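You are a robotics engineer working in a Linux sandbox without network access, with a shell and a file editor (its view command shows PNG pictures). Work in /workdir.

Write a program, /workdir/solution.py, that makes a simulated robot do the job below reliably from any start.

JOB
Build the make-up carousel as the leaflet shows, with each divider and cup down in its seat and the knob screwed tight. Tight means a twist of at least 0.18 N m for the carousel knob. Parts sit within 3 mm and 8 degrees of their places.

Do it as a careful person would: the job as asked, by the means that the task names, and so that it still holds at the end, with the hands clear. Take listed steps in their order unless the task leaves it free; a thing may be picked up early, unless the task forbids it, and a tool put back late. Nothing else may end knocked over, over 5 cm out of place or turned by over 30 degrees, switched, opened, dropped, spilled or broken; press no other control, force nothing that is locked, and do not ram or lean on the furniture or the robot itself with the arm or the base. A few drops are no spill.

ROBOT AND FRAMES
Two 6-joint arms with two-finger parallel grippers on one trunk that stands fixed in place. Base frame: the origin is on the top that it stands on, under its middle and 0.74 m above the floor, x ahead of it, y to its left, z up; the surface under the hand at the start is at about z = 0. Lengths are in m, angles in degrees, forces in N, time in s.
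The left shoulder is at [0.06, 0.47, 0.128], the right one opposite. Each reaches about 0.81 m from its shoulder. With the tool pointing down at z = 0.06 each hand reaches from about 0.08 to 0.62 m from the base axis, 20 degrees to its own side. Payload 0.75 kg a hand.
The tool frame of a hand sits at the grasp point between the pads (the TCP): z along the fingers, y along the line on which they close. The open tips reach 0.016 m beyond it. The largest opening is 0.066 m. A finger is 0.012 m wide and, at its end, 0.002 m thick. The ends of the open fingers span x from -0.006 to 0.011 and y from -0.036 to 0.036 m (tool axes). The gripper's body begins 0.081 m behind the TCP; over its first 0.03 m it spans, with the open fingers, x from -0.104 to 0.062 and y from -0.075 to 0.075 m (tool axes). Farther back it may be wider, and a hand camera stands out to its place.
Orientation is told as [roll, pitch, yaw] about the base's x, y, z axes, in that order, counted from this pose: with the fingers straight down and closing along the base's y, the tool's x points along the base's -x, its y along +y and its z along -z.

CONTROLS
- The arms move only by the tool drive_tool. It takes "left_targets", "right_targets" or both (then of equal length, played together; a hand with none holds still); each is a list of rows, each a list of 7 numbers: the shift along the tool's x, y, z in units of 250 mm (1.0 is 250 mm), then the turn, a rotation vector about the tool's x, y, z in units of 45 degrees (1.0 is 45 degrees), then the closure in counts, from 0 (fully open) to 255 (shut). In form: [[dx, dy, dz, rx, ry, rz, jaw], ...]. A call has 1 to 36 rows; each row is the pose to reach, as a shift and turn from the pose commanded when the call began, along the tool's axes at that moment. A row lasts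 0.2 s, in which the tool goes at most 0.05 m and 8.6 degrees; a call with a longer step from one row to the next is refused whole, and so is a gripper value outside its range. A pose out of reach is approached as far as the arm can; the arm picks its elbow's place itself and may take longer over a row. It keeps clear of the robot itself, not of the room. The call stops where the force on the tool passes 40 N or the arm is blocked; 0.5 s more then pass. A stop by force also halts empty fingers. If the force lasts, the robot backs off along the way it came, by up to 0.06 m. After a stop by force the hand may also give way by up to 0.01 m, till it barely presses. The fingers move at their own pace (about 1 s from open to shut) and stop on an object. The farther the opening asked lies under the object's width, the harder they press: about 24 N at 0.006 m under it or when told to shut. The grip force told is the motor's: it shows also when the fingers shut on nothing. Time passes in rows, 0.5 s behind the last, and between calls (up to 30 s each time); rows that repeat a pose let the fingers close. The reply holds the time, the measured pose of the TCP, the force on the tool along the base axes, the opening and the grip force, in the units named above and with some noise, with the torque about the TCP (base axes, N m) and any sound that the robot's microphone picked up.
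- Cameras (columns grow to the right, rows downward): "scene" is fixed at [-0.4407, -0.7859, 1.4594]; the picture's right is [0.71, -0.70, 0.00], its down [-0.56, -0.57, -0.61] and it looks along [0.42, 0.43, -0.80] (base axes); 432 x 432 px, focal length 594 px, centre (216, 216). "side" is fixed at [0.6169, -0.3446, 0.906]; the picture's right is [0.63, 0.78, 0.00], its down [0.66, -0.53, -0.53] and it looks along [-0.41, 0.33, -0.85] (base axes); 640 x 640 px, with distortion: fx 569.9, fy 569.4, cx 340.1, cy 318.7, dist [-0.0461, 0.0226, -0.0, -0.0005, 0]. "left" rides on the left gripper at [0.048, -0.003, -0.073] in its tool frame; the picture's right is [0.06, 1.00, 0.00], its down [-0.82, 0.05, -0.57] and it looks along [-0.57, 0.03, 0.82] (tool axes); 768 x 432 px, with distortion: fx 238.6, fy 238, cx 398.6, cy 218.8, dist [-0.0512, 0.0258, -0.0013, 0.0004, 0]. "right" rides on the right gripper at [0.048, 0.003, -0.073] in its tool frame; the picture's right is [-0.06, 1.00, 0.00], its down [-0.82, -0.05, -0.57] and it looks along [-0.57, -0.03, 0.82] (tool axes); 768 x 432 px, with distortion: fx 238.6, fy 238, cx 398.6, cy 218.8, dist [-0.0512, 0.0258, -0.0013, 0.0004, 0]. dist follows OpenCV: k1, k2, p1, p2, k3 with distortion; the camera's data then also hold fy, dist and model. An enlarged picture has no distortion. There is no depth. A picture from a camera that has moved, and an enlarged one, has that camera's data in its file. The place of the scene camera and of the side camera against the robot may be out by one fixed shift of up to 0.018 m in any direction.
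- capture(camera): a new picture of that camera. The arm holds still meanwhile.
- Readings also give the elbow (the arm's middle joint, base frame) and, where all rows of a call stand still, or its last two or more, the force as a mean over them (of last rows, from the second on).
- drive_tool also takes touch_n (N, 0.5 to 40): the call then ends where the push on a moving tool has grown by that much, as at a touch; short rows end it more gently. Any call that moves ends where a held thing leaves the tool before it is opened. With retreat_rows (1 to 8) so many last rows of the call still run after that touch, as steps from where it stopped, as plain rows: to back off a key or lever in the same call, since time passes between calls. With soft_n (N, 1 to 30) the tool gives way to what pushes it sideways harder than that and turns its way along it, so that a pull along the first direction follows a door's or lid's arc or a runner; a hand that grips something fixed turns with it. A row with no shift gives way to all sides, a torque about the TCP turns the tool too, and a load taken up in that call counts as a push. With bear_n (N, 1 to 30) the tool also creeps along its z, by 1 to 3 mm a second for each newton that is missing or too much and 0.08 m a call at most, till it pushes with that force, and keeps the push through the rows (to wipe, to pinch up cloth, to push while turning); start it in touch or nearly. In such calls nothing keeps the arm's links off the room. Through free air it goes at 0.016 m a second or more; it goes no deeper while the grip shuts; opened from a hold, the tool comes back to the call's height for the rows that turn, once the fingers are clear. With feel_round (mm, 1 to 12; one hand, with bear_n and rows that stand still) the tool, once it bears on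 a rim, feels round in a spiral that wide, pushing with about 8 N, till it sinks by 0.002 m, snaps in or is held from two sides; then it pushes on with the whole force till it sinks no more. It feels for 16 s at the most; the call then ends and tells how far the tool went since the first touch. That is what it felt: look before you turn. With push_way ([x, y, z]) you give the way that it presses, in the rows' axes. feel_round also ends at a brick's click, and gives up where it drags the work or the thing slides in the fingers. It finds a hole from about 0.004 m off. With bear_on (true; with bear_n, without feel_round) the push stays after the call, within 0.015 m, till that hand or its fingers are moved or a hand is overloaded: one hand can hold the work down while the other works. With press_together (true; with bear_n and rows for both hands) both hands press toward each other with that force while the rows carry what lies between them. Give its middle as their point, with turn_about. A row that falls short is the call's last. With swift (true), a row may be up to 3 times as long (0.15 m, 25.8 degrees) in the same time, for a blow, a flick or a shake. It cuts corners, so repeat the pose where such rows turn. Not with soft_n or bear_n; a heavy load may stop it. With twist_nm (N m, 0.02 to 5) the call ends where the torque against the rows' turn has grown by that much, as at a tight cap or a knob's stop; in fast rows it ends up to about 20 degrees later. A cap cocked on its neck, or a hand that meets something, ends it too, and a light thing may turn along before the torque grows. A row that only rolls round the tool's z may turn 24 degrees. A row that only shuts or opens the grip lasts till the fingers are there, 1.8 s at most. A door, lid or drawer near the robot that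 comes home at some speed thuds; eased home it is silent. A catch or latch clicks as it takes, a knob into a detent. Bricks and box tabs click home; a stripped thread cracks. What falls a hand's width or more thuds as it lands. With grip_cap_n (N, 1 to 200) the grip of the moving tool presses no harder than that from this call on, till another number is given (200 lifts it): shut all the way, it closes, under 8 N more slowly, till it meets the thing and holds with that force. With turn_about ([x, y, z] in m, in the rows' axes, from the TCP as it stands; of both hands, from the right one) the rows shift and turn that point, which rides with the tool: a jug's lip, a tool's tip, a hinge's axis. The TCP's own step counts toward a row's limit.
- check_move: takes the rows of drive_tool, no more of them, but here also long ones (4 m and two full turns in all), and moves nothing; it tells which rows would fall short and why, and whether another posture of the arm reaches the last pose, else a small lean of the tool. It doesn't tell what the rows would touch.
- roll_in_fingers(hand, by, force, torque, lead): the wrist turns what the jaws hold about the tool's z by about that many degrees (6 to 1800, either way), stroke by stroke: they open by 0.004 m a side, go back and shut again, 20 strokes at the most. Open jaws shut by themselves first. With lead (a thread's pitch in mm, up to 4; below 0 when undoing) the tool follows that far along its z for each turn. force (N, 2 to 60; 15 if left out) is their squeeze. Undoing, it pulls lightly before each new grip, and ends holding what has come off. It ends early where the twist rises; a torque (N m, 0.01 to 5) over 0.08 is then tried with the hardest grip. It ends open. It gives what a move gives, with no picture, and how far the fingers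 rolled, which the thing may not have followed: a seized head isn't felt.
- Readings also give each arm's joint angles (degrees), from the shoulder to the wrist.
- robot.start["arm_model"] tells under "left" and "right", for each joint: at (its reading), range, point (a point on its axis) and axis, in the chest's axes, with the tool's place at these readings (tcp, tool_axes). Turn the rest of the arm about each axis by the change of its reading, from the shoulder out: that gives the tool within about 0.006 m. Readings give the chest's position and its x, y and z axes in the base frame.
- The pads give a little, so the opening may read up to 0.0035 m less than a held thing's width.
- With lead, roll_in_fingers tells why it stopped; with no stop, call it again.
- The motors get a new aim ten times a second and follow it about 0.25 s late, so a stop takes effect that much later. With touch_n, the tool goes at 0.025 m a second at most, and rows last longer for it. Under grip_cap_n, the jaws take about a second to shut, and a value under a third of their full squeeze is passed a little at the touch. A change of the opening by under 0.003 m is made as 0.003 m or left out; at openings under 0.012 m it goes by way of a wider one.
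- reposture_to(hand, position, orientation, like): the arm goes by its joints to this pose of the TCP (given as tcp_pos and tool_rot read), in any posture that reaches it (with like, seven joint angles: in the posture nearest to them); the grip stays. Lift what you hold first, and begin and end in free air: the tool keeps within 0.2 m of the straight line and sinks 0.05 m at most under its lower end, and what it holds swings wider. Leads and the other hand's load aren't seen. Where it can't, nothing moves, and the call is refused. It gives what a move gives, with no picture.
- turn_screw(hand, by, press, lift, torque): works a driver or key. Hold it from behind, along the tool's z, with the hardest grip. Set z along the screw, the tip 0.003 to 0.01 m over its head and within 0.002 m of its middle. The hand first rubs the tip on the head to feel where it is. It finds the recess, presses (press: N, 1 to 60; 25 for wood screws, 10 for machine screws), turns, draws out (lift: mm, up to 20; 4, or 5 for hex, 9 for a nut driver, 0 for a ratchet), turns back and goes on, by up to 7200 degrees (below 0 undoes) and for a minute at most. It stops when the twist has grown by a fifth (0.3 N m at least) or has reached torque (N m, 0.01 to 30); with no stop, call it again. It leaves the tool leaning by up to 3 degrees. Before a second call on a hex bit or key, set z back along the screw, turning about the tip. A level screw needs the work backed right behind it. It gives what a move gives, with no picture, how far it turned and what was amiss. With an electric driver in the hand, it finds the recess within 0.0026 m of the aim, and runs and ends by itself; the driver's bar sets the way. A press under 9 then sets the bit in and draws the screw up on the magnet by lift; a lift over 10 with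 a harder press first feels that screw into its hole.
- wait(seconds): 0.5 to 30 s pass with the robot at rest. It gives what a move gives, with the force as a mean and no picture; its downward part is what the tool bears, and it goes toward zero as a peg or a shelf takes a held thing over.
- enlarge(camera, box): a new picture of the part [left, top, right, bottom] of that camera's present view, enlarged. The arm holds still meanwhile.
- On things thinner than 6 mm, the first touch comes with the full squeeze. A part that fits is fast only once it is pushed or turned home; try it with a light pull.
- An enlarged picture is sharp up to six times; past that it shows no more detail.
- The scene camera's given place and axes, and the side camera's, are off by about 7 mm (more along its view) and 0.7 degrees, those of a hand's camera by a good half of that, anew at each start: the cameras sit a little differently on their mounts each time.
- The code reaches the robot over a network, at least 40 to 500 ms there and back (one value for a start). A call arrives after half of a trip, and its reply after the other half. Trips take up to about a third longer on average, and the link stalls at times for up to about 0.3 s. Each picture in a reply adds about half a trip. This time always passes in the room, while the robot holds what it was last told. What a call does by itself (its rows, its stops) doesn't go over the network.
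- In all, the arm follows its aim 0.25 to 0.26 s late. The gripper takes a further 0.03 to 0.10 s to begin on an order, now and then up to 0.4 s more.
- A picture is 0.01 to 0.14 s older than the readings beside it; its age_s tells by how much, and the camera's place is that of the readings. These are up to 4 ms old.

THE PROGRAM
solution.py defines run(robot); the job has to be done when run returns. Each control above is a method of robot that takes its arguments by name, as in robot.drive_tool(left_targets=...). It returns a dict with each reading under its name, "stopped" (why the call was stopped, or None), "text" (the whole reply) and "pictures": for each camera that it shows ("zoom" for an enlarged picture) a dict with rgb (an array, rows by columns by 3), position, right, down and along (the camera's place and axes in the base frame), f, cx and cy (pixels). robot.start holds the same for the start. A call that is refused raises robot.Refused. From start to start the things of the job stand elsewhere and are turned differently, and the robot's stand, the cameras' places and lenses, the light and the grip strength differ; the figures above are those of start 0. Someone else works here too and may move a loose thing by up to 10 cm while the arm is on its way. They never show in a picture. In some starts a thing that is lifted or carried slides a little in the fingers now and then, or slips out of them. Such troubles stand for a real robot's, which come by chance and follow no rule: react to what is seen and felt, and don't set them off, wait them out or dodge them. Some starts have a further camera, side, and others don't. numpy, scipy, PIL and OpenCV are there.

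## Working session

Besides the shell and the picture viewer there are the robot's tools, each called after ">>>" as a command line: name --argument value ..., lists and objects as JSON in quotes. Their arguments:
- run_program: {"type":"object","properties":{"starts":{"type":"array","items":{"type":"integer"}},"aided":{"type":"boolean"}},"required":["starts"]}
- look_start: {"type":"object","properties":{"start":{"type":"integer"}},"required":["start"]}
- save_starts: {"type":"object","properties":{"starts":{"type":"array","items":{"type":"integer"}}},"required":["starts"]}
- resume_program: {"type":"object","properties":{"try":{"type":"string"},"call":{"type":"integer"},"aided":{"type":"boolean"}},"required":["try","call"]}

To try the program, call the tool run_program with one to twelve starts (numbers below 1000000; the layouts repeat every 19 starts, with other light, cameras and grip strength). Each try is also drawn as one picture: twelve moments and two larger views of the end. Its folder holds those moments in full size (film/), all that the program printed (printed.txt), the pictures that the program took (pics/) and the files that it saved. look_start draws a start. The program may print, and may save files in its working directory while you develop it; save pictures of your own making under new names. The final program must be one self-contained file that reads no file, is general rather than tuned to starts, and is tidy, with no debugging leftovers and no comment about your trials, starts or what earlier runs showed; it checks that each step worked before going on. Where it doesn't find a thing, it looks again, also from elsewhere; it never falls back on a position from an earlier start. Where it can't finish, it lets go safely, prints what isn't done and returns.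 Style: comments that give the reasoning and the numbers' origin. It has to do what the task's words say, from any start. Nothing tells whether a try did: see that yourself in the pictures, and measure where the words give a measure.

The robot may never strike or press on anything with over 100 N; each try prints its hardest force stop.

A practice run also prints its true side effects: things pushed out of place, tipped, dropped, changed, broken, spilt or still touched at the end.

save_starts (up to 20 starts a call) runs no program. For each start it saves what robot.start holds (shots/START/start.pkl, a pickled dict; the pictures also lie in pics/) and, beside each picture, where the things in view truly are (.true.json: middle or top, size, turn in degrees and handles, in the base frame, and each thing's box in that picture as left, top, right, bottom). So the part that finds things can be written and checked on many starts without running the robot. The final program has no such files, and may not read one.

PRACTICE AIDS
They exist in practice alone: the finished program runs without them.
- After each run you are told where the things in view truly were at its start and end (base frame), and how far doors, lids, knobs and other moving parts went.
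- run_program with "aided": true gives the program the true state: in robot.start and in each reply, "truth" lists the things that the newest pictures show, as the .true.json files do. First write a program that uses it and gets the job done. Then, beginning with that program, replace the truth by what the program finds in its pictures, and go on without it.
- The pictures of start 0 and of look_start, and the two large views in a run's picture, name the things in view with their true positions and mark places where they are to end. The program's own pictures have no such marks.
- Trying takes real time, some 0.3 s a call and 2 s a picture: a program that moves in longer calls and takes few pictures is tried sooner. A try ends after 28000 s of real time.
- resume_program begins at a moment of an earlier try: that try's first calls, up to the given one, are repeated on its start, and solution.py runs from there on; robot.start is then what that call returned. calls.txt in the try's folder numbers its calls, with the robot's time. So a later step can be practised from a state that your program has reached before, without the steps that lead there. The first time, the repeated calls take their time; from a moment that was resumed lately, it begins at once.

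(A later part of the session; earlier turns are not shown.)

>>> run_program --starts '[309,310,311,312,313,314,315,316,317,318,319,320]'

```text
start 309: the program ran to its end; ended at 2519 s after 1488 calls; force stops 0; side effects: none; picture: runs/058_start309/film.png
truly, at the start (base frame, m): carousel foot middle [0.322, 0.08, 0.026], turned -90.0 degrees; glide ring middle [0.217, 0.195, 0.011], turned 85.0 degrees; turntable tray middle [0.392, 0.309, 0.079], turned -92.0 degrees; carousel divider middle [0.242, 0.425, 0.035], turned -2.0 degrees; carousel divider middle [0.24, 0.375, 0.035], turned -2.0 degrees; carousel divider middle [0.238, 0.326, 0.035], turned -2.0 degrees; carousel divider middle [0.236, 0.276, 0.035], turned -2.0 degrees; carousel sleeve middle [0.29, 0.001, 0.017], turned 80.0 degrees; cup tray middle [0.408, -0.207, 0.016], turned -90.0 degrees; brush cup middle [0.319, -0.08, 0.029], turned -19.0 degrees; brush cup middle [0.235, -0.133, 0.029], turned -79.0 degrees; brush cup middle [0.23, -0.189, 0.029], turned -90.0 degrees; brush cup middle [0.082, -0.29, 0.023], turned -127.0 degrees; carousel sleeve middle [0.289, -0.157, 0.023], turned -76.0 degrees; ring dish middle [0.423, -0.051, 0.014], turned -48.0 degrees; carousel knob middle [0.454, 0.082, 0.016], turned 98.0 degrees
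truly, at the end (base frame, m): carousel foot middle [0.323, 0.08, 0.026], turned -90.0 degrees; glide ring middle [0.323, 0.08, 0.021], turned 130.0 degrees; turntable tray middle [0.323, 0.081, 0.098], turned -95.0 degrees; carousel divider middle [0.275, 0.085, 0.057], turned -5.0 degrees; carousel divider middle [0.373, 0.076, 0.057], turned 175.0 degrees; carousel divider middle [0.318, 0.032, 0.057], turned 85.0 degrees; carousel divider middle [0.327, 0.13, 0.057], turned -95.0 degrees; carousel sleeve middle [0.323, 0.081, 0.072], turned -95.0 degrees; cup tray middle [0.322, 0.08, 0.099], turned -95.0 degrees; brush cup middle [0.285, 0.049, 0.115], turned -13.0 degrees; brush cup middle [0.354, 0.042, 0.115], turned -53.0 degrees; brush cup middle [0.291, 0.118, 0.115], turned -97.0 degrees; carousel sleeve middle [0.322, 0.08, 0.126], turned -96.0 degrees; ring dish middle [0.323, 0.081, 0.151], turned -96.0 degrees; carousel knob middle [0.323, 0.081, 0.174], turned 146.0 degrees; turntable board middle [0.337, 0.312, 0.009], turned -93.0 degrees

start 310: the program ran to its end; ended at 2469 s after 1496 calls; force stops 0; side effects: none; picture: runs/058_start310/film.png
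truly, at the start (base frame, m): carousel foot middle [0.315, -0.016, 0.026], turned -92.0 degrees; glide ring middle [0.282, 0.094, 0.011], turned 179.0 degrees; turntable tray middle [0.397, 0.215, 0.079], turned -90.0 degrees; carousel divider middle [0.242, 0.325, 0.035], turned 0.0 degrees; carousel divider middle [0.242, 0.275, 0.035], turned 0.0 degrees; carousel divider middle [0.242, 0.225, 0.035], turned 0.0 degrees; carousel divider middle [0.242, 0.175, 0.035], turned 0.0 degrees; carousel sleeve middle [0.333, -0.185, 0.023], turned 89.0 degrees; cup tray middle [0.408, -0.307, 0.016], turned -90.0 degrees; brush cup middle [0.205, -0.137, 0.029], turned 35.0 degrees; brush cup middle [0.23, -0.221, 0.029], turned -90.0 degrees; brush cup middle [0.281, -0.281, 0.029], turned -17.0 degrees; brush cup middle [0.153, -0.281, 0.023], turned -21.0 degrees; carousel sleeve middle [0.224, -0.316, 0.023], turned 84.0 degrees; ring dish middle [0.44, -0.024, 0.008], turned -48.0 degrees; carousel knob middle [0.44, -0.094, 0.014], turned 38.0 degrees
truly, at the end (base frame, m): carousel foot middle [0.314, -0.017, 0.026], turned -92.0 degrees; glide ring middle [0.314, -0.017, 0.021], turned 148.0 degrees; turntable tray middle [0.314, -0.017, 0.098], turned -88.0 degrees; carousel divider middle [0.264, -0.019, 0.057], turned 2.0 degrees; carousel divider middle [0.312, 0.031, 0.057], turned -88.0 degrees; carousel divider middle [0.363, -0.016, 0.057], turned -178.0 degrees; carousel divider middle [0.315, -0.067, 0.057], turned 92.0 degrees; carousel sleeve middle [0.314, -0.017, 0.072], turned -179.0 degrees; cup tray middle [0.314, -0.017, 0.099], turned -89.0 degrees; brush cup middle [0.35, -0.051, 0.115], turned 51.0 degrees; brush cup middle [0.28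, -0.053, 0.115], turned -87.0 degrees; brush cup middle [0.349, 0.019, 0.115], turned 0.0 degrees; brush cup middle [0.278, 0.018, 0.115], turned 25.0 degrees; carousel sleeve middle [0.314, -0.017, 0.126], turned 91.0 degrees; ring dish middle [0.313, -0.017, 0.151], turned 1.0 degrees; carousel knob middle [0.314, -0.017, 0.174], turned 153.0 degrees

start 311: the program ran to its end; ended at 2618 s after 1544 calls; force stops 0; side effects: none; picture: runs/058_start311/film.png
truly, at the start (base frame, m): carousel foot middle [0.324, -0.019, 0.026], turned -87.0 degrees; glide ring middle [0.242, 0.115, 0.011], turned -90.0 degrees; turntable tray middle [0.385, 0.161, 0.079], turned 93.0 degrees; carousel divider middle [0.242, 0.325, 0.035], turned 0.0 degrees; carousel divider middle [0.242, 0.275, 0.035], turned 0.0 degrees; carousel divider middle [0.242, 0.225, 0.035], turned 0.0 degrees; carousel divider middle [0.242, 0.175, 0.035], turned 0.0 degrees; carousel sleeve middle [0.274, -0.122, 0.023], turned 147.0 degrees; cup tray middle [0.408, -0.307, 0.016], turned -90.0 degrees; brush cup middle [0.208, -0.145, 0.029], turned -80.0 degrees; brush cup middle [0.297, -0.309, 0.029], turned -14.0 degrees; brush cup middle [0.23, -0.289, 0.029], turned -90.0 degrees; brush cup middle [0.144, -0.307, 0.023], turned -71.0 degrees; carousel sleeve middle [0.302, -0.225, 0.023], turned -90.0 degrees; ring dish middle [0.452, -0.165, 0.014], turned -90.0 degrees; carousel knob middle [0.477, -0.011, 0.016], turned 156.0 degrees
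truly, at the end (base frame, m): carousel foot middle [0.324, -0.019, 0.026], turned -87.0 degrees; glide ring middle [0.324, -0.019, 0.021], turned -110.0 degrees; turntable tray middle [0.324, -0.019, 0.098], turned -178.0 degrees; carousel divider middle [0.274, -0.021, 0.057], turned 2.0 degrees; carousel divider middle [0.326, -0.069, 0.057], turned 92.0 degrees; carousel divider middle [0.374, -0.017, 0.057], turned -178.0 degrees; carousel divider middle [0.322, 0.031, 0.057], turned -88.0 degrees; carousel sleeve middle [0.324, -0.019, 0.072], turned -88.0 degrees; cup tray middle [0.323, -0.019, 0.099], turned -88.0 degrees; brush cup middle [0.36, -0.053, 0.115], turned -45.0 degrees; brush cup middle [0.358, 0.018, 0.115], turned 17.0 degrees; brush cup middle [0.289, -0.055, 0.115], turned -73.0 degrees; brush cup middle [0.286, 0.016, 0.115], turned -103.0 degrees; carousel sleeve middle [0.323, -0.019, 0.126], turned 2.0 degrees; ring dish middle [0.323, -0.019, 0.151], turned 2.0 degrees; carousel knob middle [0.324, -0.019, 0.174], turned 51.0 degrees

start 312: the program ran to its end; ended at 2330 s after 1377 calls; force stops 0; side effects: none; picture: runs/058_start312/film.png
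truly, at the start (base frame, m): carousel foot middle [0.258, 0.036, 0.026], turned 103.0 degrees; glide ring middle [0.192, 0.165, 0.011], turned -90.0 degrees; turntable tray middle [0.331, 0.314, 0.079], turned 85.0 degrees; carousel divider middle [0.192, 0.375, 0.035], turned 0.0 degrees; carousel divider middle [0.192, 0.325, 0.035], turned 0.0 degrees; carousel divider middle [0.192, 0.275, 0.035], turned 0.0 degrees; carousel divider middle [0.192, 0.225, 0.035], turned 0.0 degrees; carousel sleeve middle [0.129, -0.168, 0.02], turned 130.0 degrees; cup tray middle [0.358, -0.257, 0.016], turned -90.0 degrees; brush cup middle [0.152, -0.098, 0.029], turned 110.0 degrees; brush cup middle [0.18, -0.171, 0.029], turned -90.0 degrees; brush cup middle [0.18, -0.239, 0.029], turned -90.0 degrees; brush cup middle [0.123, -0.334, 0.026], turned -105.0 degrees; carousel sleeve middle [0.227, -0.264, 0.023], turned -142.0 degrees; ring dish middle [0.397, -0.054, 0.012], turned -7.0 degrees; carousel knob middle [0.387, -0.125, 0.022], turned -168.0 degrees
truly, at the end (base frame, m): carousel foot middle [0.259, 0.036, 0.026], turned 103.0 degrees; glide ring middle [0.259, 0.036, 0.021], turned -63.0 degrees; turntable tray middle [0.259, 0.037, 0.098], turned 95.0 degrees; carousel divider middle [0.255, 0.086, 0.057], turned 95.0 degrees; carousel divider middle [0.308, 0.04, 0.057], turned 5.0 degrees; carousel divider middle [0.21, 0.032, 0.057], turned 5.0 degrees; carousel divider middle [0.263, -0.013, 0.057], turned 95.0 degrees; carousel sleeve middle [0.26, 0.036, 0.126], turned -176.0 degrees; cup tray middle [0.26, 0.036, 0.099], turned -86.0 degrees; brush cup middle [0.292, 0.074, 0.115], turned 96.0 degrees; brush cup middle [0.228, -0.001,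 0.115], turned -101.0 degrees; brush cup middle [0.297, 0.004, 0.115], turned -53.0 degrees; brush cup middle [0.222, 0.069, 0.115], turned 158.0 degrees; carousel sleeve middle [0.26, 0.037, 0.072], turned -86.0 degrees; ring dish middle [0.26, 0.036, 0.151], turned 4.0 degrees; carousel knob middle [0.259, 0.037, 0.174], turned 103.0 degrees

start 313: the program ran to its end; ended at 3008 s after 1544 calls; force stops 0; side effects: none; picture: runs/058_start313/film.png
truly, at the start (base frame, m): carousel foot middle [0.322, 0.03, 0.026], turned -90.0 degrees; glide ring middle [0.255, 0.142, 0.011], turned -98.0 degrees; turntable tray middle [0.377, 0.267, 0.079], turned -87.0 degrees; carousel divider middle [0.217, 0.369, 0.035], turned 3.0 degrees; carousel divider middle [0.219, 0.319, 0.035], turned 3.0 degrees; carousel divider middle [0.222, 0.269, 0.035], turned 3.0 degrees; carousel divider middle [0.225, 0.219, 0.035], turned 3.0 degrees; carousel sleeve middle [0.156, -0.186, 0.011], turned 85.0 degrees; cup tray middle [0.408, -0.257, 0.016], turned -90.0 degrees; brush cup middle [0.195, -0.074, 0.029], turned -46.0 degrees; brush cup middle [0.236, -0.176, 0.029], turned -128.0 degrees; brush cup middle [0.302, -0.253, 0.029], turned -95.0 degrees; brush cup middle [0.183, -0.347, 0.026], turned 49.0 degrees; carousel sleeve middle [0.326, -0.157, 0.023], turned -6.0 degrees; ring dish middle [0.445, 0.01, 0.008], turned 77.0 degrees; carousel knob middle [0.483, -0.087, 0.022], turned -2.0 degrees
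truly, at the end (base frame, m): carousel foot middle [0.323, 0.031, 0.026], turned -90.0 degrees; glide ring middle [0.323, 0.03, 0.021], turned -92.0 degrees; turntable tray middle [0.323, 0.03, 0.098], turned -89.0 degrees; carousel divider middle [0.274, 0.029, 0.057], turned 0.0 degrees; carousel divider middle [0.322, 0.08, 0.057], turned -89.0 degrees; carousel divider middle [0.324, -0.017, 0.057], turned 91.0 degrees; carousel divider middle [0.374, 0.031, 0.057], turned -179.0 degrees; carousel sleeve middle [0.323, 0.03, 0.126], turned 90.0 degrees; cup tray middle [0.323, 0.03, 0.099], turned -89.0 degrees; brush cup middle [0.289, -0.005, 0.115], turned -60.0 degrees; brush cup middle [0.359, 0.066, 0.115], turned -130.0 degrees; brush cup middle [0.359, -0.005, 0.115], turned -47.0 degrees; brush cup middle [0.288, 0.065, 0.115], turned -153.0 degrees; carousel sleeve middle [0.323, 0.031, 0.072], turned 90.0 degrees; ring dish middle [0.323, 0.031, 0.151], turned 90.0 degrees; carousel knob middle [0.323, 0.03, 0.174], turned 70.0 degrees

start 314: the program ran to its end; ended at 2451 s after 1460 calls; force stops 0; side effects: none; picture: runs/058_start314/film.png
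truly, at the start (base frame, m): carousel foot middle [0.323, -0.013, 0.026], turned -90.0 degrees; glide ring middle [0.35, 0.299, 0.011], turned -29.0 degrees; turntable tray middle [0.397, 0.168, 0.079], turned 97.0 degrees; carousel divider middle [0.222, 0.322, 0.035], turned 2.0 degrees; carousel divider middle [0.224, 0.272, 0.035], turned 2.0 degrees; carousel divider middle [0.226, 0.222, 0.035], turned 2.0 degrees; carousel divider middle [0.228, 0.172, 0.035], turned 2.0 degrees; carousel sleeve middle [0.201, -0.198, 0.023], turned -162.0 degrees; cup tray middle [0.408, -0.307, 0.016], turned -90.0 degrees; brush cup middle [0.248, -0.147, 0.029], turned -94.0 degrees; brush cup middle [0.291, -0.31, 0.029], turned 10.0 degrees; brush cup middle [0.23, -0.289, 0.029], turned -90.0 degrees; brush cup middle [0.154, -0.333, 0.023], turned -16.0 degrees; carousel sleeve middle [0.305, -0.248, 0.023], turned 56.0 degrees; ring dish middle [0.396, -0.141, 0.014], turned 6.0 degrees; carousel knob middle [0.454, 0.001, 0.016], turned 162.0 degrees
truly, at the end (base frame, m): carousel foot middle [0.321, -0.015, 0.026], turned -90.0 degrees; glide ring middle [0.321, -0.015, 0.021], turned -131.0 degrees; turntable tray middle [0.32, -0.015, 0.098], turned -177.0 degrees; carousel divider middle [0.27, -0.017, 0.057], turned 3.0 degrees; carousel divider middle [0.322, -0.065, 0.057], turned 93.0 degrees; carousel divider middle [0.318, 0.034, 0.057], turned -88.0 degrees; carousel divider middle [0.37, -0.013, 0.057], turned -177.0 degrees; carousel sleeve middle [0.32, -0.015, 0.072], turned -87.0 degrees; cup tray middle [0.32, -0.015, 0.099], turned 2.0 degrees; brush cup middle [0.357, -0.049, 0.115], turned -64.0 degrees; brush cup middle [0.286, -0.051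, 0.115], turned 41.0 degrees; brush cup middle [0.354, 0.021, 0.115], turned -88.0 degrees; brush cup middle [0.284, 0.019, 0.115], turned 111.0 degrees; carousel sleeve middle [0.32, -0.015, 0.126], turned 92.0 degrees; ring dish middle [0.32, -0.015, 0.151], turned 91.0 degrees; carousel knob middle [0.32, -0.015, 0.174], turned 80.0 degrees

start 315: the program ran to its end; ended at 2693 s after 1394 calls; force stops 0; side effects: none; picture: runs/058_start315/film.png
truly, at the start (base frame, m): carousel foot middle [0.226, 0.046, 0.026], turned 89.0 degrees; glide ring middle [0.16, 0.171, 0.011], turned -61.0 degrees; turntable tray middle [0.361, 0.243, 0.079], turned -90.0 degrees; carousel divider middle [0.191, 0.377, 0.035], turned 1.0 degrees; carousel divider middle [0.192, 0.327, 0.035], turned 1.0 degrees; carousel divider middle [0.193, 0.277, 0.035], turned 1.0 degrees; carousel divider middle [0.194, 0.227, 0.035], turned 1.0 degrees; carousel sleeve middle [0.293, -0.067, 0.023], turned -102.0 degrees; cup tray middle [0.353, -0.246, 0.016], turned -87.0 degrees; brush cup middle [0.145, -0.093, 0.029], turned -142.0 degrees; brush cup middle [0.171, -0.168, 0.029], turned -87.0 degrees; brush cup middle [0.174, -0.236, 0.029], turned -87.0 degrees; brush cup middle [0.123, -0.339, 0.026], turned 24.0 degrees; carousel sleeve middle [0.242, -0.213, 0.023], turned 97.0 degrees; ring dish middle [0.4, 0.049, 0.008], turned 6.0 degrees; carousel knob middle [0.365, -0.07, 0.022], turned 50.0 degrees
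truly, at the end (base frame, m): carousel foot middle [0.227, 0.048, 0.026], turned 89.0 degrees; glide ring middle [0.227, 0.047, 0.021], turned -7.0 degrees; turntable tray middle [0.227, 0.048, 0.098], turned -65.0 degrees; carousel divider middle [0.208, 0.092, 0.057], turned 115.0 degrees; carousel divider middle [0.271, 0.068, 0.057], turned 25.0 degrees; carousel divider middle [0.184, 0.028, 0.057], turned 25.0 degrees; carousel divider middle [0.247, 0.005, 0.057], turned 114.0 degrees; carousel sleeve middle [0.227, 0.048, 0.072], turned 24.0 degrees; cup tray middle [0.227, 0.048, 0.099], turned -65.0 degrees; brush cup middle [0.21, 0.001, 0.115], turned -121.0 degrees; brush cup middle [0.274, 0.031, 0.115], turned -49.0 degrees; brush cup middle [0.244, 0.095, 0.115], turned -65.0 degrees; brush cup middle [0.181, 0.065, 0.115], turned -53.0 degrees; carousel sleeve middle [0.227, 0.048, 0.126], turned 114.0 degrees; ring dish middle [0.227, 0.048, 0.151], turned 25.0 degrees; carousel knob middle [0.227, 0.048, 0.174], turned 46.0 degrees

start 316: the program ran to its end; ended at 2441 s after 1464 calls; force stops 0; side effects: none; picture: runs/058_start316/film.png
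truly, at the start (base frame, m): carousel foot middle [0.335, 0.076, 0.026], turned -74.0 degrees; glide ring middle [0.199, 0.18, 0.01], turned 95.0 degrees; turntable tray middle [0.397, 0.32, 0.079], turned -88.0 degrees; carousel divider middle [0.239, 0.425, 0.035], turned 2.0 degrees; carousel divider middle [0.24, 0.375, 0.035], turned 2.0 degrees; carousel divider middle [0.242, 0.325, 0.035], turned 2.0 degrees; carousel divider middle [0.243, 0.275, 0.035], turned 2.0 degrees; carousel sleeve middle [0.317, -0.087, 0.023], turned -111.0 degrees; cup tray middle [0.408, -0.207, 0.016], turned -90.0 degrees; brush cup middle [0.2, -0.007, 0.026], turned -178.0 degrees; brush cup middle [0.23, -0.132, 0.029], turned -179.0 degrees; brush cup middle [0.252, -0.186, 0.029], turned 28.0 degrees; brush cup middle [0.1, -0.295, 0.023], turned 44.0 degrees; carousel sleeve middle [0.302, -0.125, 0.023], turned -90.0 degrees; ring dish middle [0.458, -0.077, 0.014], turned -126.0 degrees; carousel knob middle [0.459, 0.046, 0.016], turned -56.0 degrees
truly, at the end (base frame, m): carousel foot middle [0.336, 0.077, 0.026], turned -74.0 degrees; glide ring middle [0.336, 0.078, 0.021], turned 155.0 degrees; turntable tray middle [0.336, 0.077, 0.098], turned -86.0 degrees; carousel divider middle [0.332, 0.127, 0.057], turned -87.0 degrees; carousel divider middle [0.287, 0.074, 0.057], turned 3.0 degrees; carousel divider middle [0.34, 0.029, 0.057], turned 94.0 degrees; carousel divider middle [0.385, 0.08, 0.057], turned -176.0 degrees; carousel sleeve middle [0.336, 0.077, 0.072], turned 3.0 degrees; cup tray middle [0.336, 0.077, 0.099], turned -87.0 degrees; brush cup middle [0.299, 0.111, 0.115], turned -144.0 degrees; brush cup middle [0.373, 0.044, 0.115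], turned -161.0 degrees; brush cup middle [0.302, 0.04, 0.115], turned 29.0 degrees; brush cup middle [0.369, 0.114, 0.115], turned 164.0 degrees; carousel sleeve middle [0.336, 0.077, 0.126], turned -87.0 degrees; ring dish middle [0.336, 0.077, 0.151], turned -87.0 degrees; carousel knob middle [0.336, 0.077, 0.174], turned -92.0 degrees

start 317: the program ran to its end; ended at 3027 s after 1500 calls; force stops 0; side effects: none; picture: runs/058_start317/film.png
truly, at the start (base frame, m): carousel foot middle [0.376, -0.027, 0.026], turned 0.0 degrees; glide ring middle [0.194, 0.094, 0.011], turned -13.0 degrees; turntable tray middle [0.397, 0.215, 0.079], turned -90.0 degrees; carousel divider middle [0.242, 0.325, 0.035], turned 0.0 degrees; carousel divider middle [0.242, 0.275, 0.035], turned 0.0 degrees; carousel divider middle [0.242, 0.225, 0.035], turned 0.0 degrees; carousel divider middle [0.242, 0.175, 0.035], turned 0.0 degrees; carousel sleeve middle [0.276, -0.149, 0.023], turned 54.0 degrees; cup tray middle [0.408, -0.307, 0.016], turned -90.0 degrees; brush cup middle [0.185, -0.108, 0.026], turned 177.0 degrees; brush cup middle [0.23, -0.221, 0.029], turned -90.0 degrees; brush cup middle [0.262, -0.298, 0.029], turned 86.0 degrees; brush cup middle [0.146, -0.303, 0.023], turned -45.0 degrees; carousel sleeve middle [0.294, -0.201, 0.023], turned -171.0 degrees; ring dish middle [0.438, -0.14, 0.014], turned -1.0 degrees; carousel knob middle [0.362, -0.135, 0.022], turned 147.0 degrees
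truly, at the end (base frame, m): carousel foot middle [0.35, -0.034, 0.026], turned -2.0 degrees; glide ring middle [0.35, -0.034, 0.021], turned 8.0 degrees; turntable tray middle [0.35, -0.034, 0.098], turned -94.0 degrees; carousel divider middle [0.301, -0.03, 0.057], turned -4.0 degrees; carousel divider middle [0.346, -0.085, 0.057], turned 86.0 degrees; carousel divider middle [0.353, 0.014, 0.057], turned -94.0 degrees; carousel divider middle [0.399, -0.038, 0.057], turned 175.0 degrees; carousel sleeve middle [0.35, -0.035, 0.072], turned 175.0 degrees; cup tray middle [0.35, -0.035, 0.099], turned -95.0 degrees; brush cup middle [0.382, -0.072, 0.115], turned 142.0 degrees; brush cup middle [0.387, -0.002, 0.115], turned -95.0 degrees; brush cup middle [0.312, -0.067, 0.115], turned 111.0 degrees; brush cup middle [0.317, 0.004, 0.115], turned -1.0 degrees; carousel sleeve middle [0.35, -0.035, 0.126], turned -95.0 degrees; ring dish middle [0.349, -0.035, 0.151], turned -95.0 degrees; carousel knob middle [0.35, -0.034, 0.174], turned 60.0 degrees

start 318: the program ran to its end; ended at 2399 s after 1450 calls; force stops 0; side effects: none; picture: runs/058_start318/film.png
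truly, at the start (base frame, m): carousel foot middle [0.307, -0.032, 0.026], turned -89.0 degrees; glide ring middle [0.364, 0.295, 0.011], turned -37.0 degrees; turntable tray middle [0.383, 0.16, 0.079], turned 177.0 degrees; carousel divider middle [0.242, 0.325, 0.035], turned 0.0 degrees; carousel divider middle [0.242, 0.275, 0.035], turned 0.0 degrees; carousel divider middle [0.242, 0.225, 0.035], turned 0.0 degrees; carousel divider middle [0.242, 0.175, 0.035], turned 0.0 degrees; carousel sleeve middle [0.302, -0.155, 0.023], turned -90.0 degrees; cup tray middle [0.408, -0.307, 0.016], turned -90.0 degrees; brush cup middle [0.23, -0.153, 0.029], turned -90.0 degrees; brush cup middle [0.23, -0.221, 0.029], turned -90.0 degrees; brush cup middle [0.219, -0.276, 0.029], turned 103.0 degrees; brush cup middle [0.149, -0.347, 0.023], turned -114.0 degrees; carousel sleeve middle [0.27, -0.273, 0.023], turned -32.0 degrees; ring dish middle [0.452, 0.01, 0.008], turned 10.0 degrees; carousel knob middle [0.476, -0.079, 0.016], turned 134.0 degrees
truly, at the end (base frame, m): carousel foot middle [0.307, -0.033, 0.026], turned -89.0 degrees; glide ring middle [0.307, -0.033, 0.021], turned -1.0 degrees; turntable tray middle [0.307, -0.033, 0.098], turned 179.0 degrees; carousel divider middle [0.256, -0.032, 0.057], turned -1.0 degrees; carousel divider middle [0.305, -0.082, 0.057], turned 89.0 degrees; carousel divider middle [0.356, -0.034, 0.057], turned 179.0 degrees; carousel divider middle [0.308, 0.016, 0.057], turned -91.0 degrees; carousel sleeve middle [0.307, -0.033, 0.072], turned -1.0 degrees; cup tray middle [0.307, -0.033, 0.099], turned -92.0 degrees; brush cup middle [0.271, -0.067, 0.115], turned -107.0 degrees; brush cup middle [0.341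, -0.069, 0.115], turned -77.0 degrees; brush cup middle [0.343, 0.001, 0.115], turned 100.0 degrees; brush cup middle [0.272, 0.004, 0.115], turned -28.0 degrees; carousel sleeve middle [0.307, -0.033, 0.126], turned -92.0 degrees; ring dish middle [0.307, -0.033, 0.151], turned -2.0 degrees; carousel knob middle [0.307, -0.033, 0.174], turned 78.0 degrees

start 319: the program ran to its end; ended at 2297 s after 1392 calls; force stops 0; side effects: none; picture: runs/058_start319/film.png
truly, at the start (base frame, m): carousel foot middle [0.32, 0.068, 0.026], turned -90.0 degrees; glide ring middle [0.224, 0.187, 0.011], turned 0.0 degrees; turntable tray middle [0.406, 0.28, 0.079], turned -85.0 degrees; carousel divider middle [0.237, 0.421, 0.035], turned 1.0 degrees; carousel divider middle [0.238, 0.371, 0.035], turned 1.0 degrees; carousel divider middle [0.238, 0.321, 0.035], turned 1.0 degrees; carousel divider middle [0.239, 0.271, 0.035], turned 1.0 degrees; carousel sleeve middle [0.275, -0.043, 0.023], turned 66.0 degrees; cup tray middle [0.408, -0.207, 0.016], turned -90.0 degrees; brush cup middle [0.194, -0.063, 0.029], turned 93.0 degrees; brush cup middle [0.23, -0.121, 0.029], turned -90.0 degrees; brush cup middle [0.253, -0.184, 0.029], turned -111.0 degrees; brush cup middle [0.2, -0.188, 0.029], turned -66.0 degrees; carousel sleeve middle [0.305, -0.104, 0.023], turned -154.0 degrees; ring dish middle [0.448, -0.021, 0.014], turned 71.0 degrees; carousel knob middle [0.422, 0.123, 0.016], turned -12.0 degrees
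truly, at the end (base frame, m): carousel foot middle [0.321, 0.068, 0.026], turned -90.0 degrees; glide ring middle [0.321, 0.067, 0.021], turned -78.0 degrees; turntable tray middle [0.322, 0.068, 0.098], turned -90.0 degrees; carousel divider middle [0.272, 0.068, 0.057], turned 0.0 degrees; carousel divider middle [0.371, 0.068, 0.057], turned -180.0 degrees; carousel divider middle [0.321, 0.018, 0.057], turned 90.0 degrees; carousel divider middle [0.322, 0.118, 0.057], turned -90.0 degrees; carousel sleeve middle [0.321, 0.068, 0.126], turned 89.0 degrees; cup tray middle [0.322, 0.068, 0.099], turned -91.0 degrees; brush cup middle [0.287, 0.103, 0.115], turned 104.0 degrees; brush cup middle [0.357, 0.032, 0.115], turned -75.0 degrees; brush cup middle [0.358, 0.103, 0.115], turned -126.0 degrees; brush cup middle [0.286, 0.033, 0.115], turned -65.0 degrees; carousel sleeve middle [0.321, 0.068, 0.072], turned -90.0 degrees; ring dish middle [0.321, 0.068, 0.151], turned 89.0 degrees; carousel knob middle [0.322, 0.068, 0.174], turned 49.0 degrees

start 320: the program ran to its end; ended at 2688 s after 1453 calls; force stops 0; side effects: none; picture: runs/058_start320/film.png
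truly, at the start (base frame, m): carousel foot middle [0.294, -0.012, 0.026], turned -88.0 degrees; glide ring middle [0.198, 0.108, 0.011], turned -85.0 degrees; turntable tray middle [0.393, 0.213, 0.079], turned -90.0 degrees; carousel divider middle [0.239, 0.324, 0.035], turned 0.0 degrees; carousel divider middle [0.238, 0.274, 0.035], turned 0.0 degrees; carousel divider middle [0.238, 0.224, 0.035], turned 0.0 degrees; carousel divider middle [0.238, 0.174, 0.035], turned 0.0 degrees; carousel sleeve middle [0.334, -0.141, 0.023], turned -118.0 degrees; cup tray middle [0.408, -0.307, 0.016], turned -90.0 degrees; brush cup middle [0.181, -0.149, 0.027], turned -79.0 degrees; brush cup middle [0.281, -0.202, 0.029], turned 13.0 degrees; brush cup middle [0.23, -0.289, 0.029], turned -90.0 degrees; brush cup middle [0.181, -0.37, 0.027], turned 97.0 degrees; carousel sleeve middle [0.283, -0.309, 0.023], turned -65.0 degrees; ring dish middle [0.459, -0.182, 0.014], turned -37.0 degrees; carousel knob middle [0.423, -0.06, 0.016], turned -142.0 degrees
truly, at the end (base frame, m): carousel foot middle [0.292, -0.015, 0.026], turned -88.0 degrees; glide ring middle [0.292, -0.014, 0.021], turned -86.0 degrees; turntable tray middle [0.293, -0.014, 0.098], turned -180.0 degrees; carousel divider middle [0.293, 0.035, 0.057], turned -90.0 degrees; carousel divider middle [0.243, -0.015, 0.057], turned 0.0 degrees; carousel divider middle [0.293, -0.064, 0.057], turned 90.0 degrees; carousel divider middle [0.342, -0.014, 0.057], turned 179.0 degrees; carousel sleeve middle [0.293, -0.014, 0.072], turned -91.0 degrees; cup tray middle [0.293, -0.015, 0.099], turned 179.0 degrees; brush cup middle [0.257, -0.049, 0.115], turned 97.0 degrees; brush cup middle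 [0.327, -0.05, 0.115], turned -64.0 degrees; brush cup middle [0.258, 0.021, 0.115], turned -150.0 degrees; brush cup middle [0.328, 0.02, 0.115], turned -106.0 degrees; carousel sleeve middle [0.293, -0.015, 0.126], turned -90.0 degrees; ring dish middle [0.293, -0.014, 0.151], turned 179.0 degrees; carousel knob middle [0.293, -0.014, 0.174], turned 48.0 degrees
```

```bash
cd /workdir; cat > /tmp/d58.py <<'E'
import numpy as np
R={309:((323,81,-95),[(275,85),(373,76),(318,32),(327,130)],[(285,49),(354,42),(291,118)]),
310:((314,-17,-88),[(264,-19),(312,31),(363,-16),(315,-67)],[(350,-51),(280,-53),(349,19),(278,18)]),
311:((324,-19,-178),[(274,-21),(326,-69),(374,-17),(322,31)],[(360,-53),(358,18),(289,-55),(286,16)]),
312:((259,37,95),[(255,86),(308,40),(210,32),(263,-13)],[(292,74),(228,-1),(297,4),(222,69)]),
313:((323,30,-89),[(274,29),(322,80),(324,-17),(374,31)],[(289,-5),(359,66),(359,-5),(288,65)]),
314:((320,-15,-177),[(270,-17),(322,-65),(318,34),(370,-13)],[(357,-49),(286,-51),(354,21),(284,19)]),
315:((227,48,-65),[(208,92),(271,68),(184,28),(247,5)],[(210,1),(274,31),(244,95),(181,65)]),
316:((336,77,-86),[(332,127),(287,74),(340,29),(385,80)],[(299,111),(373,44),(302,40),(369,114)]),
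317:((350,-34,-94),[(301,-30),(346,-85),(353,14),(399,-38)],[(382,-72),(387,-2),(312,-67),(317,4)]),
318:((307,-33,179),[(256,-32),(305,-82),(356,-34),(308,16)],[(271,-67),(341,-69),(343,1),(272,4)]),
319:((322,68,-90),[(272,68),(371,68),(321,18),(322,118)],[(287,103),(357,32),(358,103),(286,33)]),
320:((293,-14,-180),[(293,35),(243,-15),(293,-64),(342,-14)],[(257,-49),(327,-50),(258,21),(328,20)])}
for s,((x,y,a),D,C) in R.items():
    def off(P,r,ph):
        A=np.radians(a+ph+90*np.arange(4)); S=np.c_[np.cos(A),np.sin(A)]*r+[x,y]
        return [round(float(np.linalg.norm(S-p,axis=1).min()),1) for p in np.array(P)]
    print(s,'dividers',off(D,49.5,0),'cups',off(C,50,45))
E
python3 /tmp/d58.py; cat runs/058_*/printed.txt | wc -c; for d in runs/058_*; do echo $d $(awk '{$1=$2=$3=""; print}' $d/calls.txt | sed -E 's/[0-9.]+/N/g' | sort | uniq -c | tr -s ' ' | tr '\n' ';' | cut -c1-420); done; cmp solution.py runs/058_start320/solution.py && echo same; python3 - <<'E'
import glob,json,cv2,numpy as np
I=[]
for s in range(309,321):
    F=sorted(glob.glob(f'/workdir/runs/058_start{s}/pics/*zoom.png'),key=lambda f:int(f.split('/')[-1].split('_')[0]))
    im=cv2.resize(cv2.imread(F[-2]),(448,252))[::-1,::-1].copy(); cv2.putText(im,str(s),(3,20),0,.7,(0,255,255),2); I.append(im)
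cv2.imwrite('/tmp/end58.png',np.vstack([np.hstack(I[k:k+4]) for k in range(0,12,4)]))
E
```

```text
309 dividers [1.3, 1.0, 0.8, 0.4] cups [0.3, 1.3, 1.3]
310 dividers [0.6, 1.5, 0.9, 0.9] cups [0.6, 0.6, 1.1, 1.1]
311 dividers [0.6, 0.6, 0.6, 0.6] cups [0.6, 0.4, 1.1, 1.7]
312 dividers [0.4, 1.4, 0.8, 0.8] cups [1.6, 1.2, 0.9, 1.3]
313 dividers [0.5, 0.5, 2.5, 1.5] cups [1.2, 1.3, 0.3, 1.0]
314 dividers [0.8, 0.8, 0.7, 0.8] cups [0.6, 1.3, 1.3, 1.3]
315 dividers [2.1, 1.3, 2.1, 2.1] cups [0.1, 0.1, 0.1, 1.0]
316 dividers [0.8, 0.6, 1.5, 0.6] cups [1.4, 0.8, 1.4, 0.8]
317 dividers [0.7, 1.7, 1.5, 0.7] cups [0.8, 1.1, 0.3, 0.3]
318 dividers [1.5, 1.2, 0.5, 0.5] cups [0.7, 0.7, 0.7, 1.1]
319 dividers [0.5, 0.5, 1.1, 0.5] cups [0.5, 0.7, 0.7, 0.7]
320 dividers [0.5, 1.1, 0.5, 0.5] cups [0.7, 1.5, 0.5, 1.4]
0
runs/058_start309 1174 drive_tool; 314 enlarge;
runs/058_start310 1190 drive_tool; 306 enlarge;
runs/058_start311 1230 drive_tool; 314 enlarge;
runs/058_start312 1075 drive_tool; 302 enlarge;
runs/058_start313 1226 drive_tool; 318 enlarge;
runs/058_start314 1156 drive_tool; 304 enlarge;
runs/058_start315 1098 drive_tool; 296 enlarge;
runs/058_start316 1146 drive_tool; 318 enlarge;
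runs/058_start317 1193 drive_tool; 307 enlarge;
runs/058_start318 1141 drive_tool; 309 enlarge;
runs/058_start319 1101 drive_tool; 291 enlarge;
runs/058_start320 1139 drive_tool; 314 enlarge;
same
```

View /workdir/runs/058_start309/film.png

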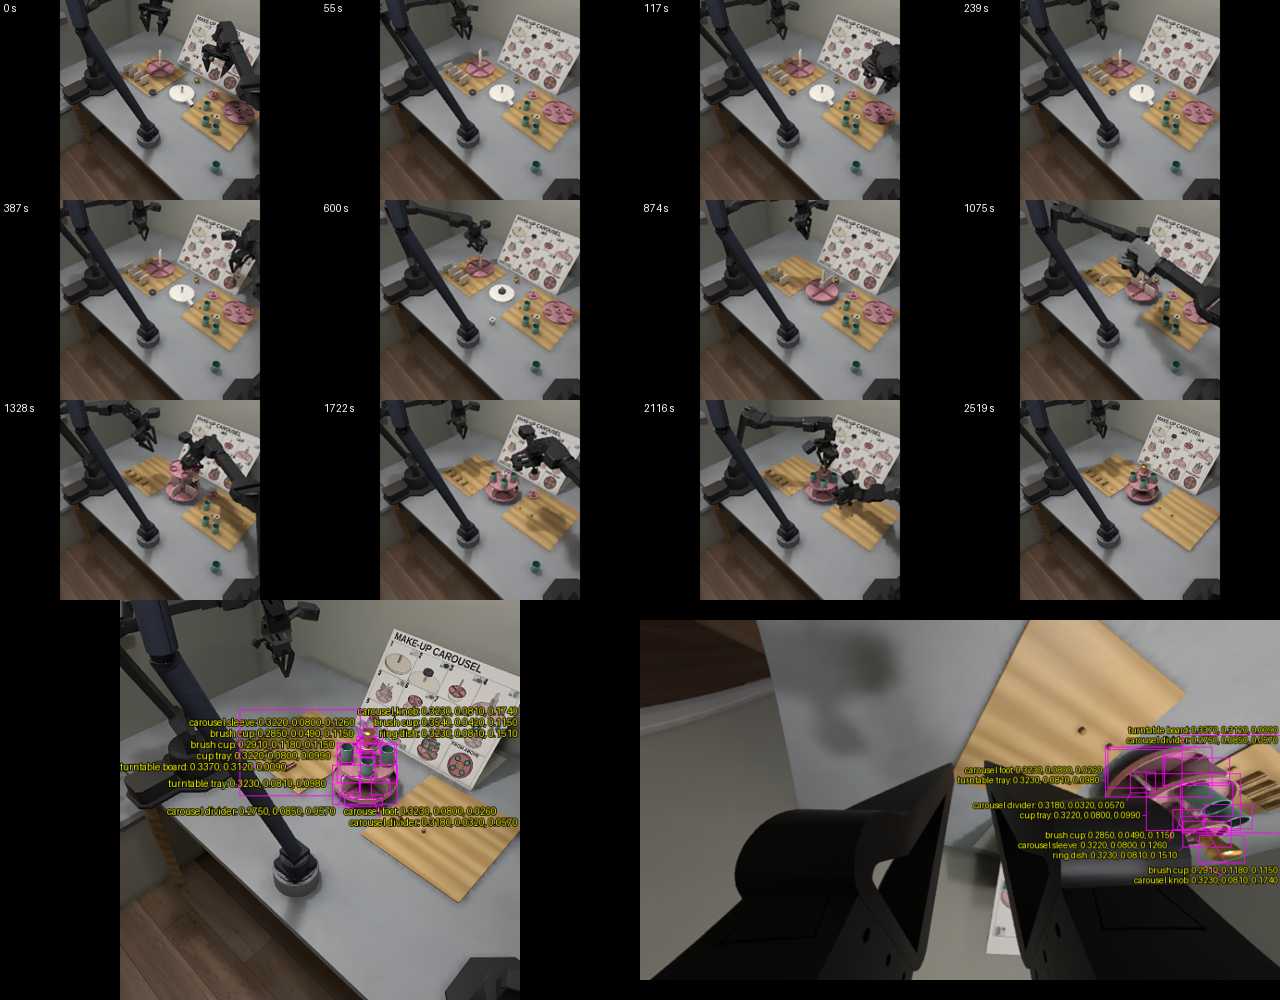

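View /tmp/end58.png

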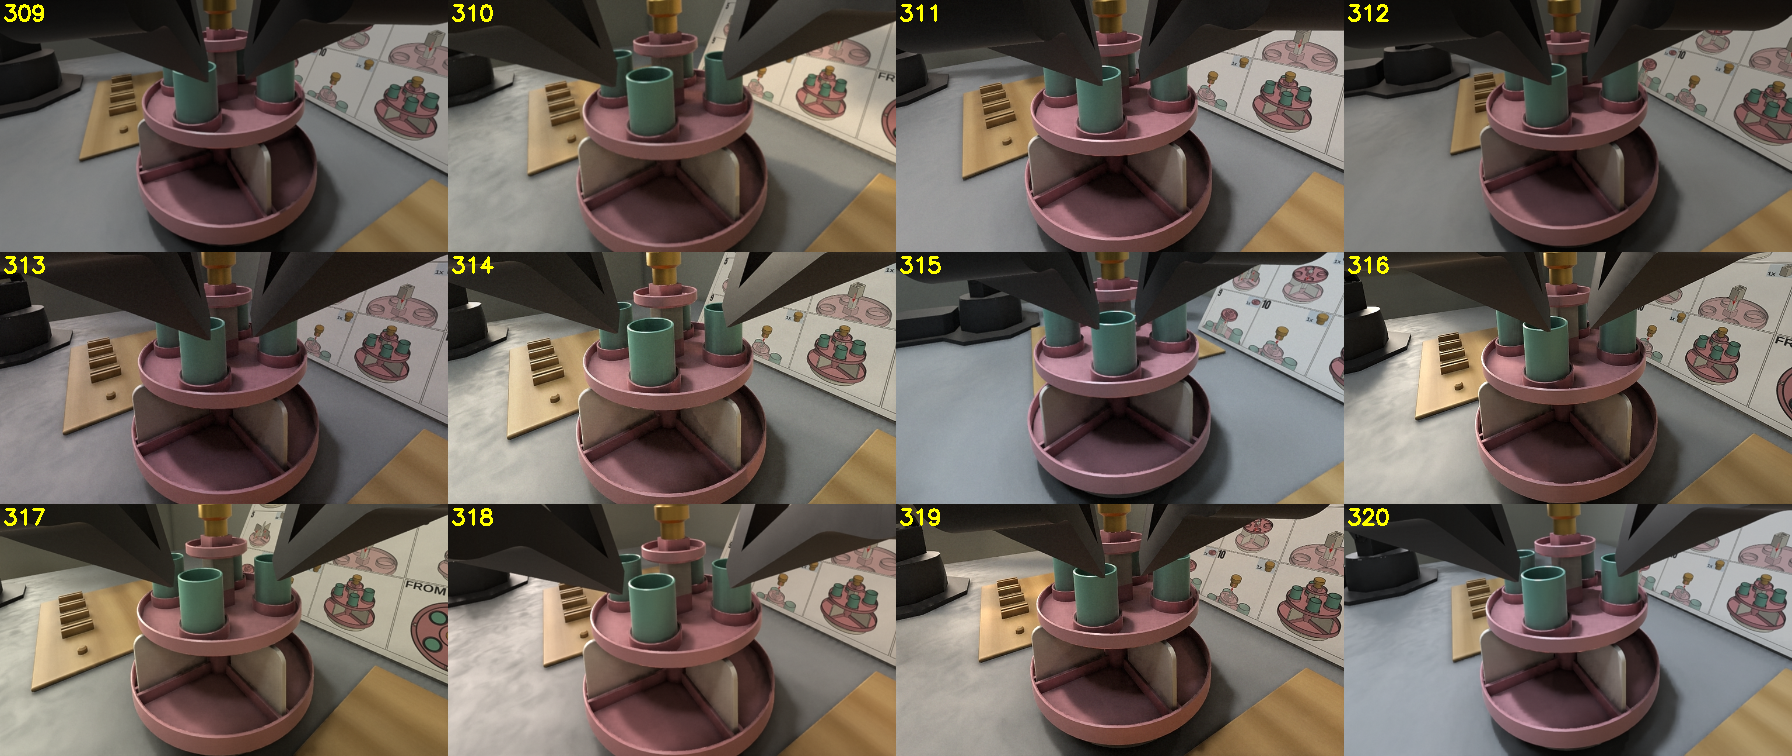

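```bash
cd /workdir; ls runs/058_start309/film; python3 - <<'E'
import glob,cv2,numpy as np
d='/workdir/runs/058_start309'
F=sorted(glob.glob(d+'/pics/*zoom.png'),key=lambda f:int(f.split('/')[-1].split('_')[0]))
a=[cv2.resize(cv2.imread(f),(648,364))[::-1,::-1] for f in (F[-4],F[-3])]
G=sorted(glob.glob(d+'/film/*.png')+glob.glob(d+'/film/*.jpg')); G=[g for g in G if cv2.imread(g).shape[0]==cv2.imread(g).shape[1]]
print(G[0],G[11])
b=[cv2.resize(cv2.imread(g),(432,432))[60:260,110:400] for g in (G[0],G[11])]
b=[cv2.resize(x,(648,447),interpolation=cv2.INTER_CUBIC) for x in b]
cv2.imwrite('/tmp/c309.png',np.vstack([np.hstack(a),np.hstack(b)]))
E
grep -nE "^import|^from" solution.py; grep -niE "#.*\b(start [0-9]|trial|earlier run|tries|batch)" solution.py; tail -12 solution.py
```

```text
00_0s.png
01_55s.png
02_117s.png
03_239s.png
04_387s.png
05_600s.png
06_874s.png
07_1075s.png
08_1328s.png
09_1722s.png
10_2116s.png
11_2519s.png
10:import contextlib
11:import functools
12:import itertools
14:import cv2
15:import numpy as np
16:from numpy.linalg import inv, norm
17:from scipy.spatial import ConvexHull
18:from scipy.spatial.transform import Rotation
                self.park(arm)


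def run(robot):
    job = Job(robot)
    try:
        job.build()
    except Trouble as trouble:
        with contextlib.suppress(Trouble):
            job.get_clear()
        print(f'Stopped because {trouble}. Still to do: {", ".join(job.undone())}.')
    job.withdraw()Traceback (most recent call last):
  File "<stdin>", line 6, in <module>
IndexError: list index out of range
```

View /tmp/c309.png

```text
The path /tmp/c309.png does not exist. Please provide a valid path.
```

```bash
cd /workdir; python3 - <<'E'
import glob,cv2,numpy as np
d='/workdir/runs/058_start309'
F=sorted(glob.glob(d+'/pics/*zoom.png'),key=lambda f:int(f.split('/')[-1].split('_')[0]))
a=[cv2.resize(cv2.imread(f),(648,364))[::-1,::-1] for f in (F[-4],F[-3])]
b=[cv2.imread(d+'/film/'+g) for g in ('00_0s.png','11_2519s.png')]; print(b[0].shape)
b=[cv2.resize(x,(648,round(648*x.shape[0]/x.shape[1]))) for x in b]
cv2.imwrite('/tmp/c309.png',np.vstack([np.hstack(a),np.hstack(b)]))
E
```

```text
(400, 640, 3)
```

View /tmp/c309.png

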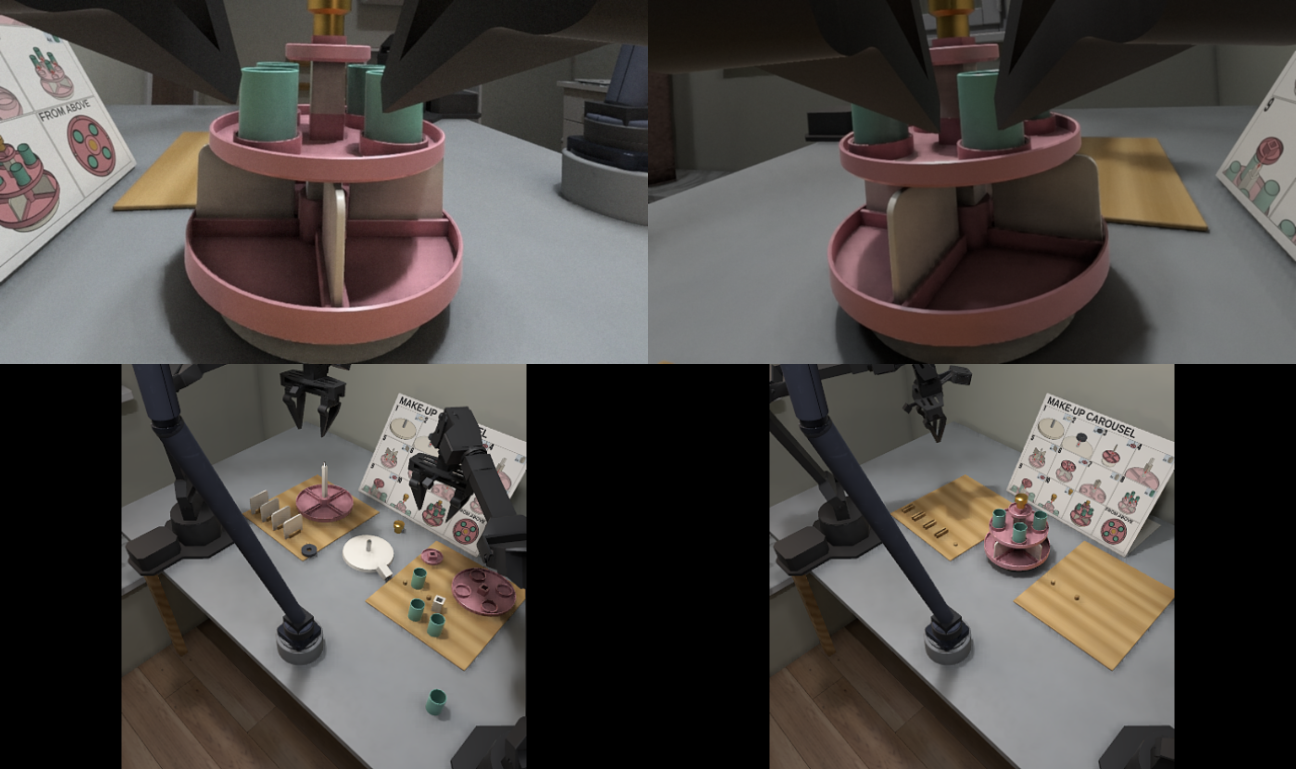

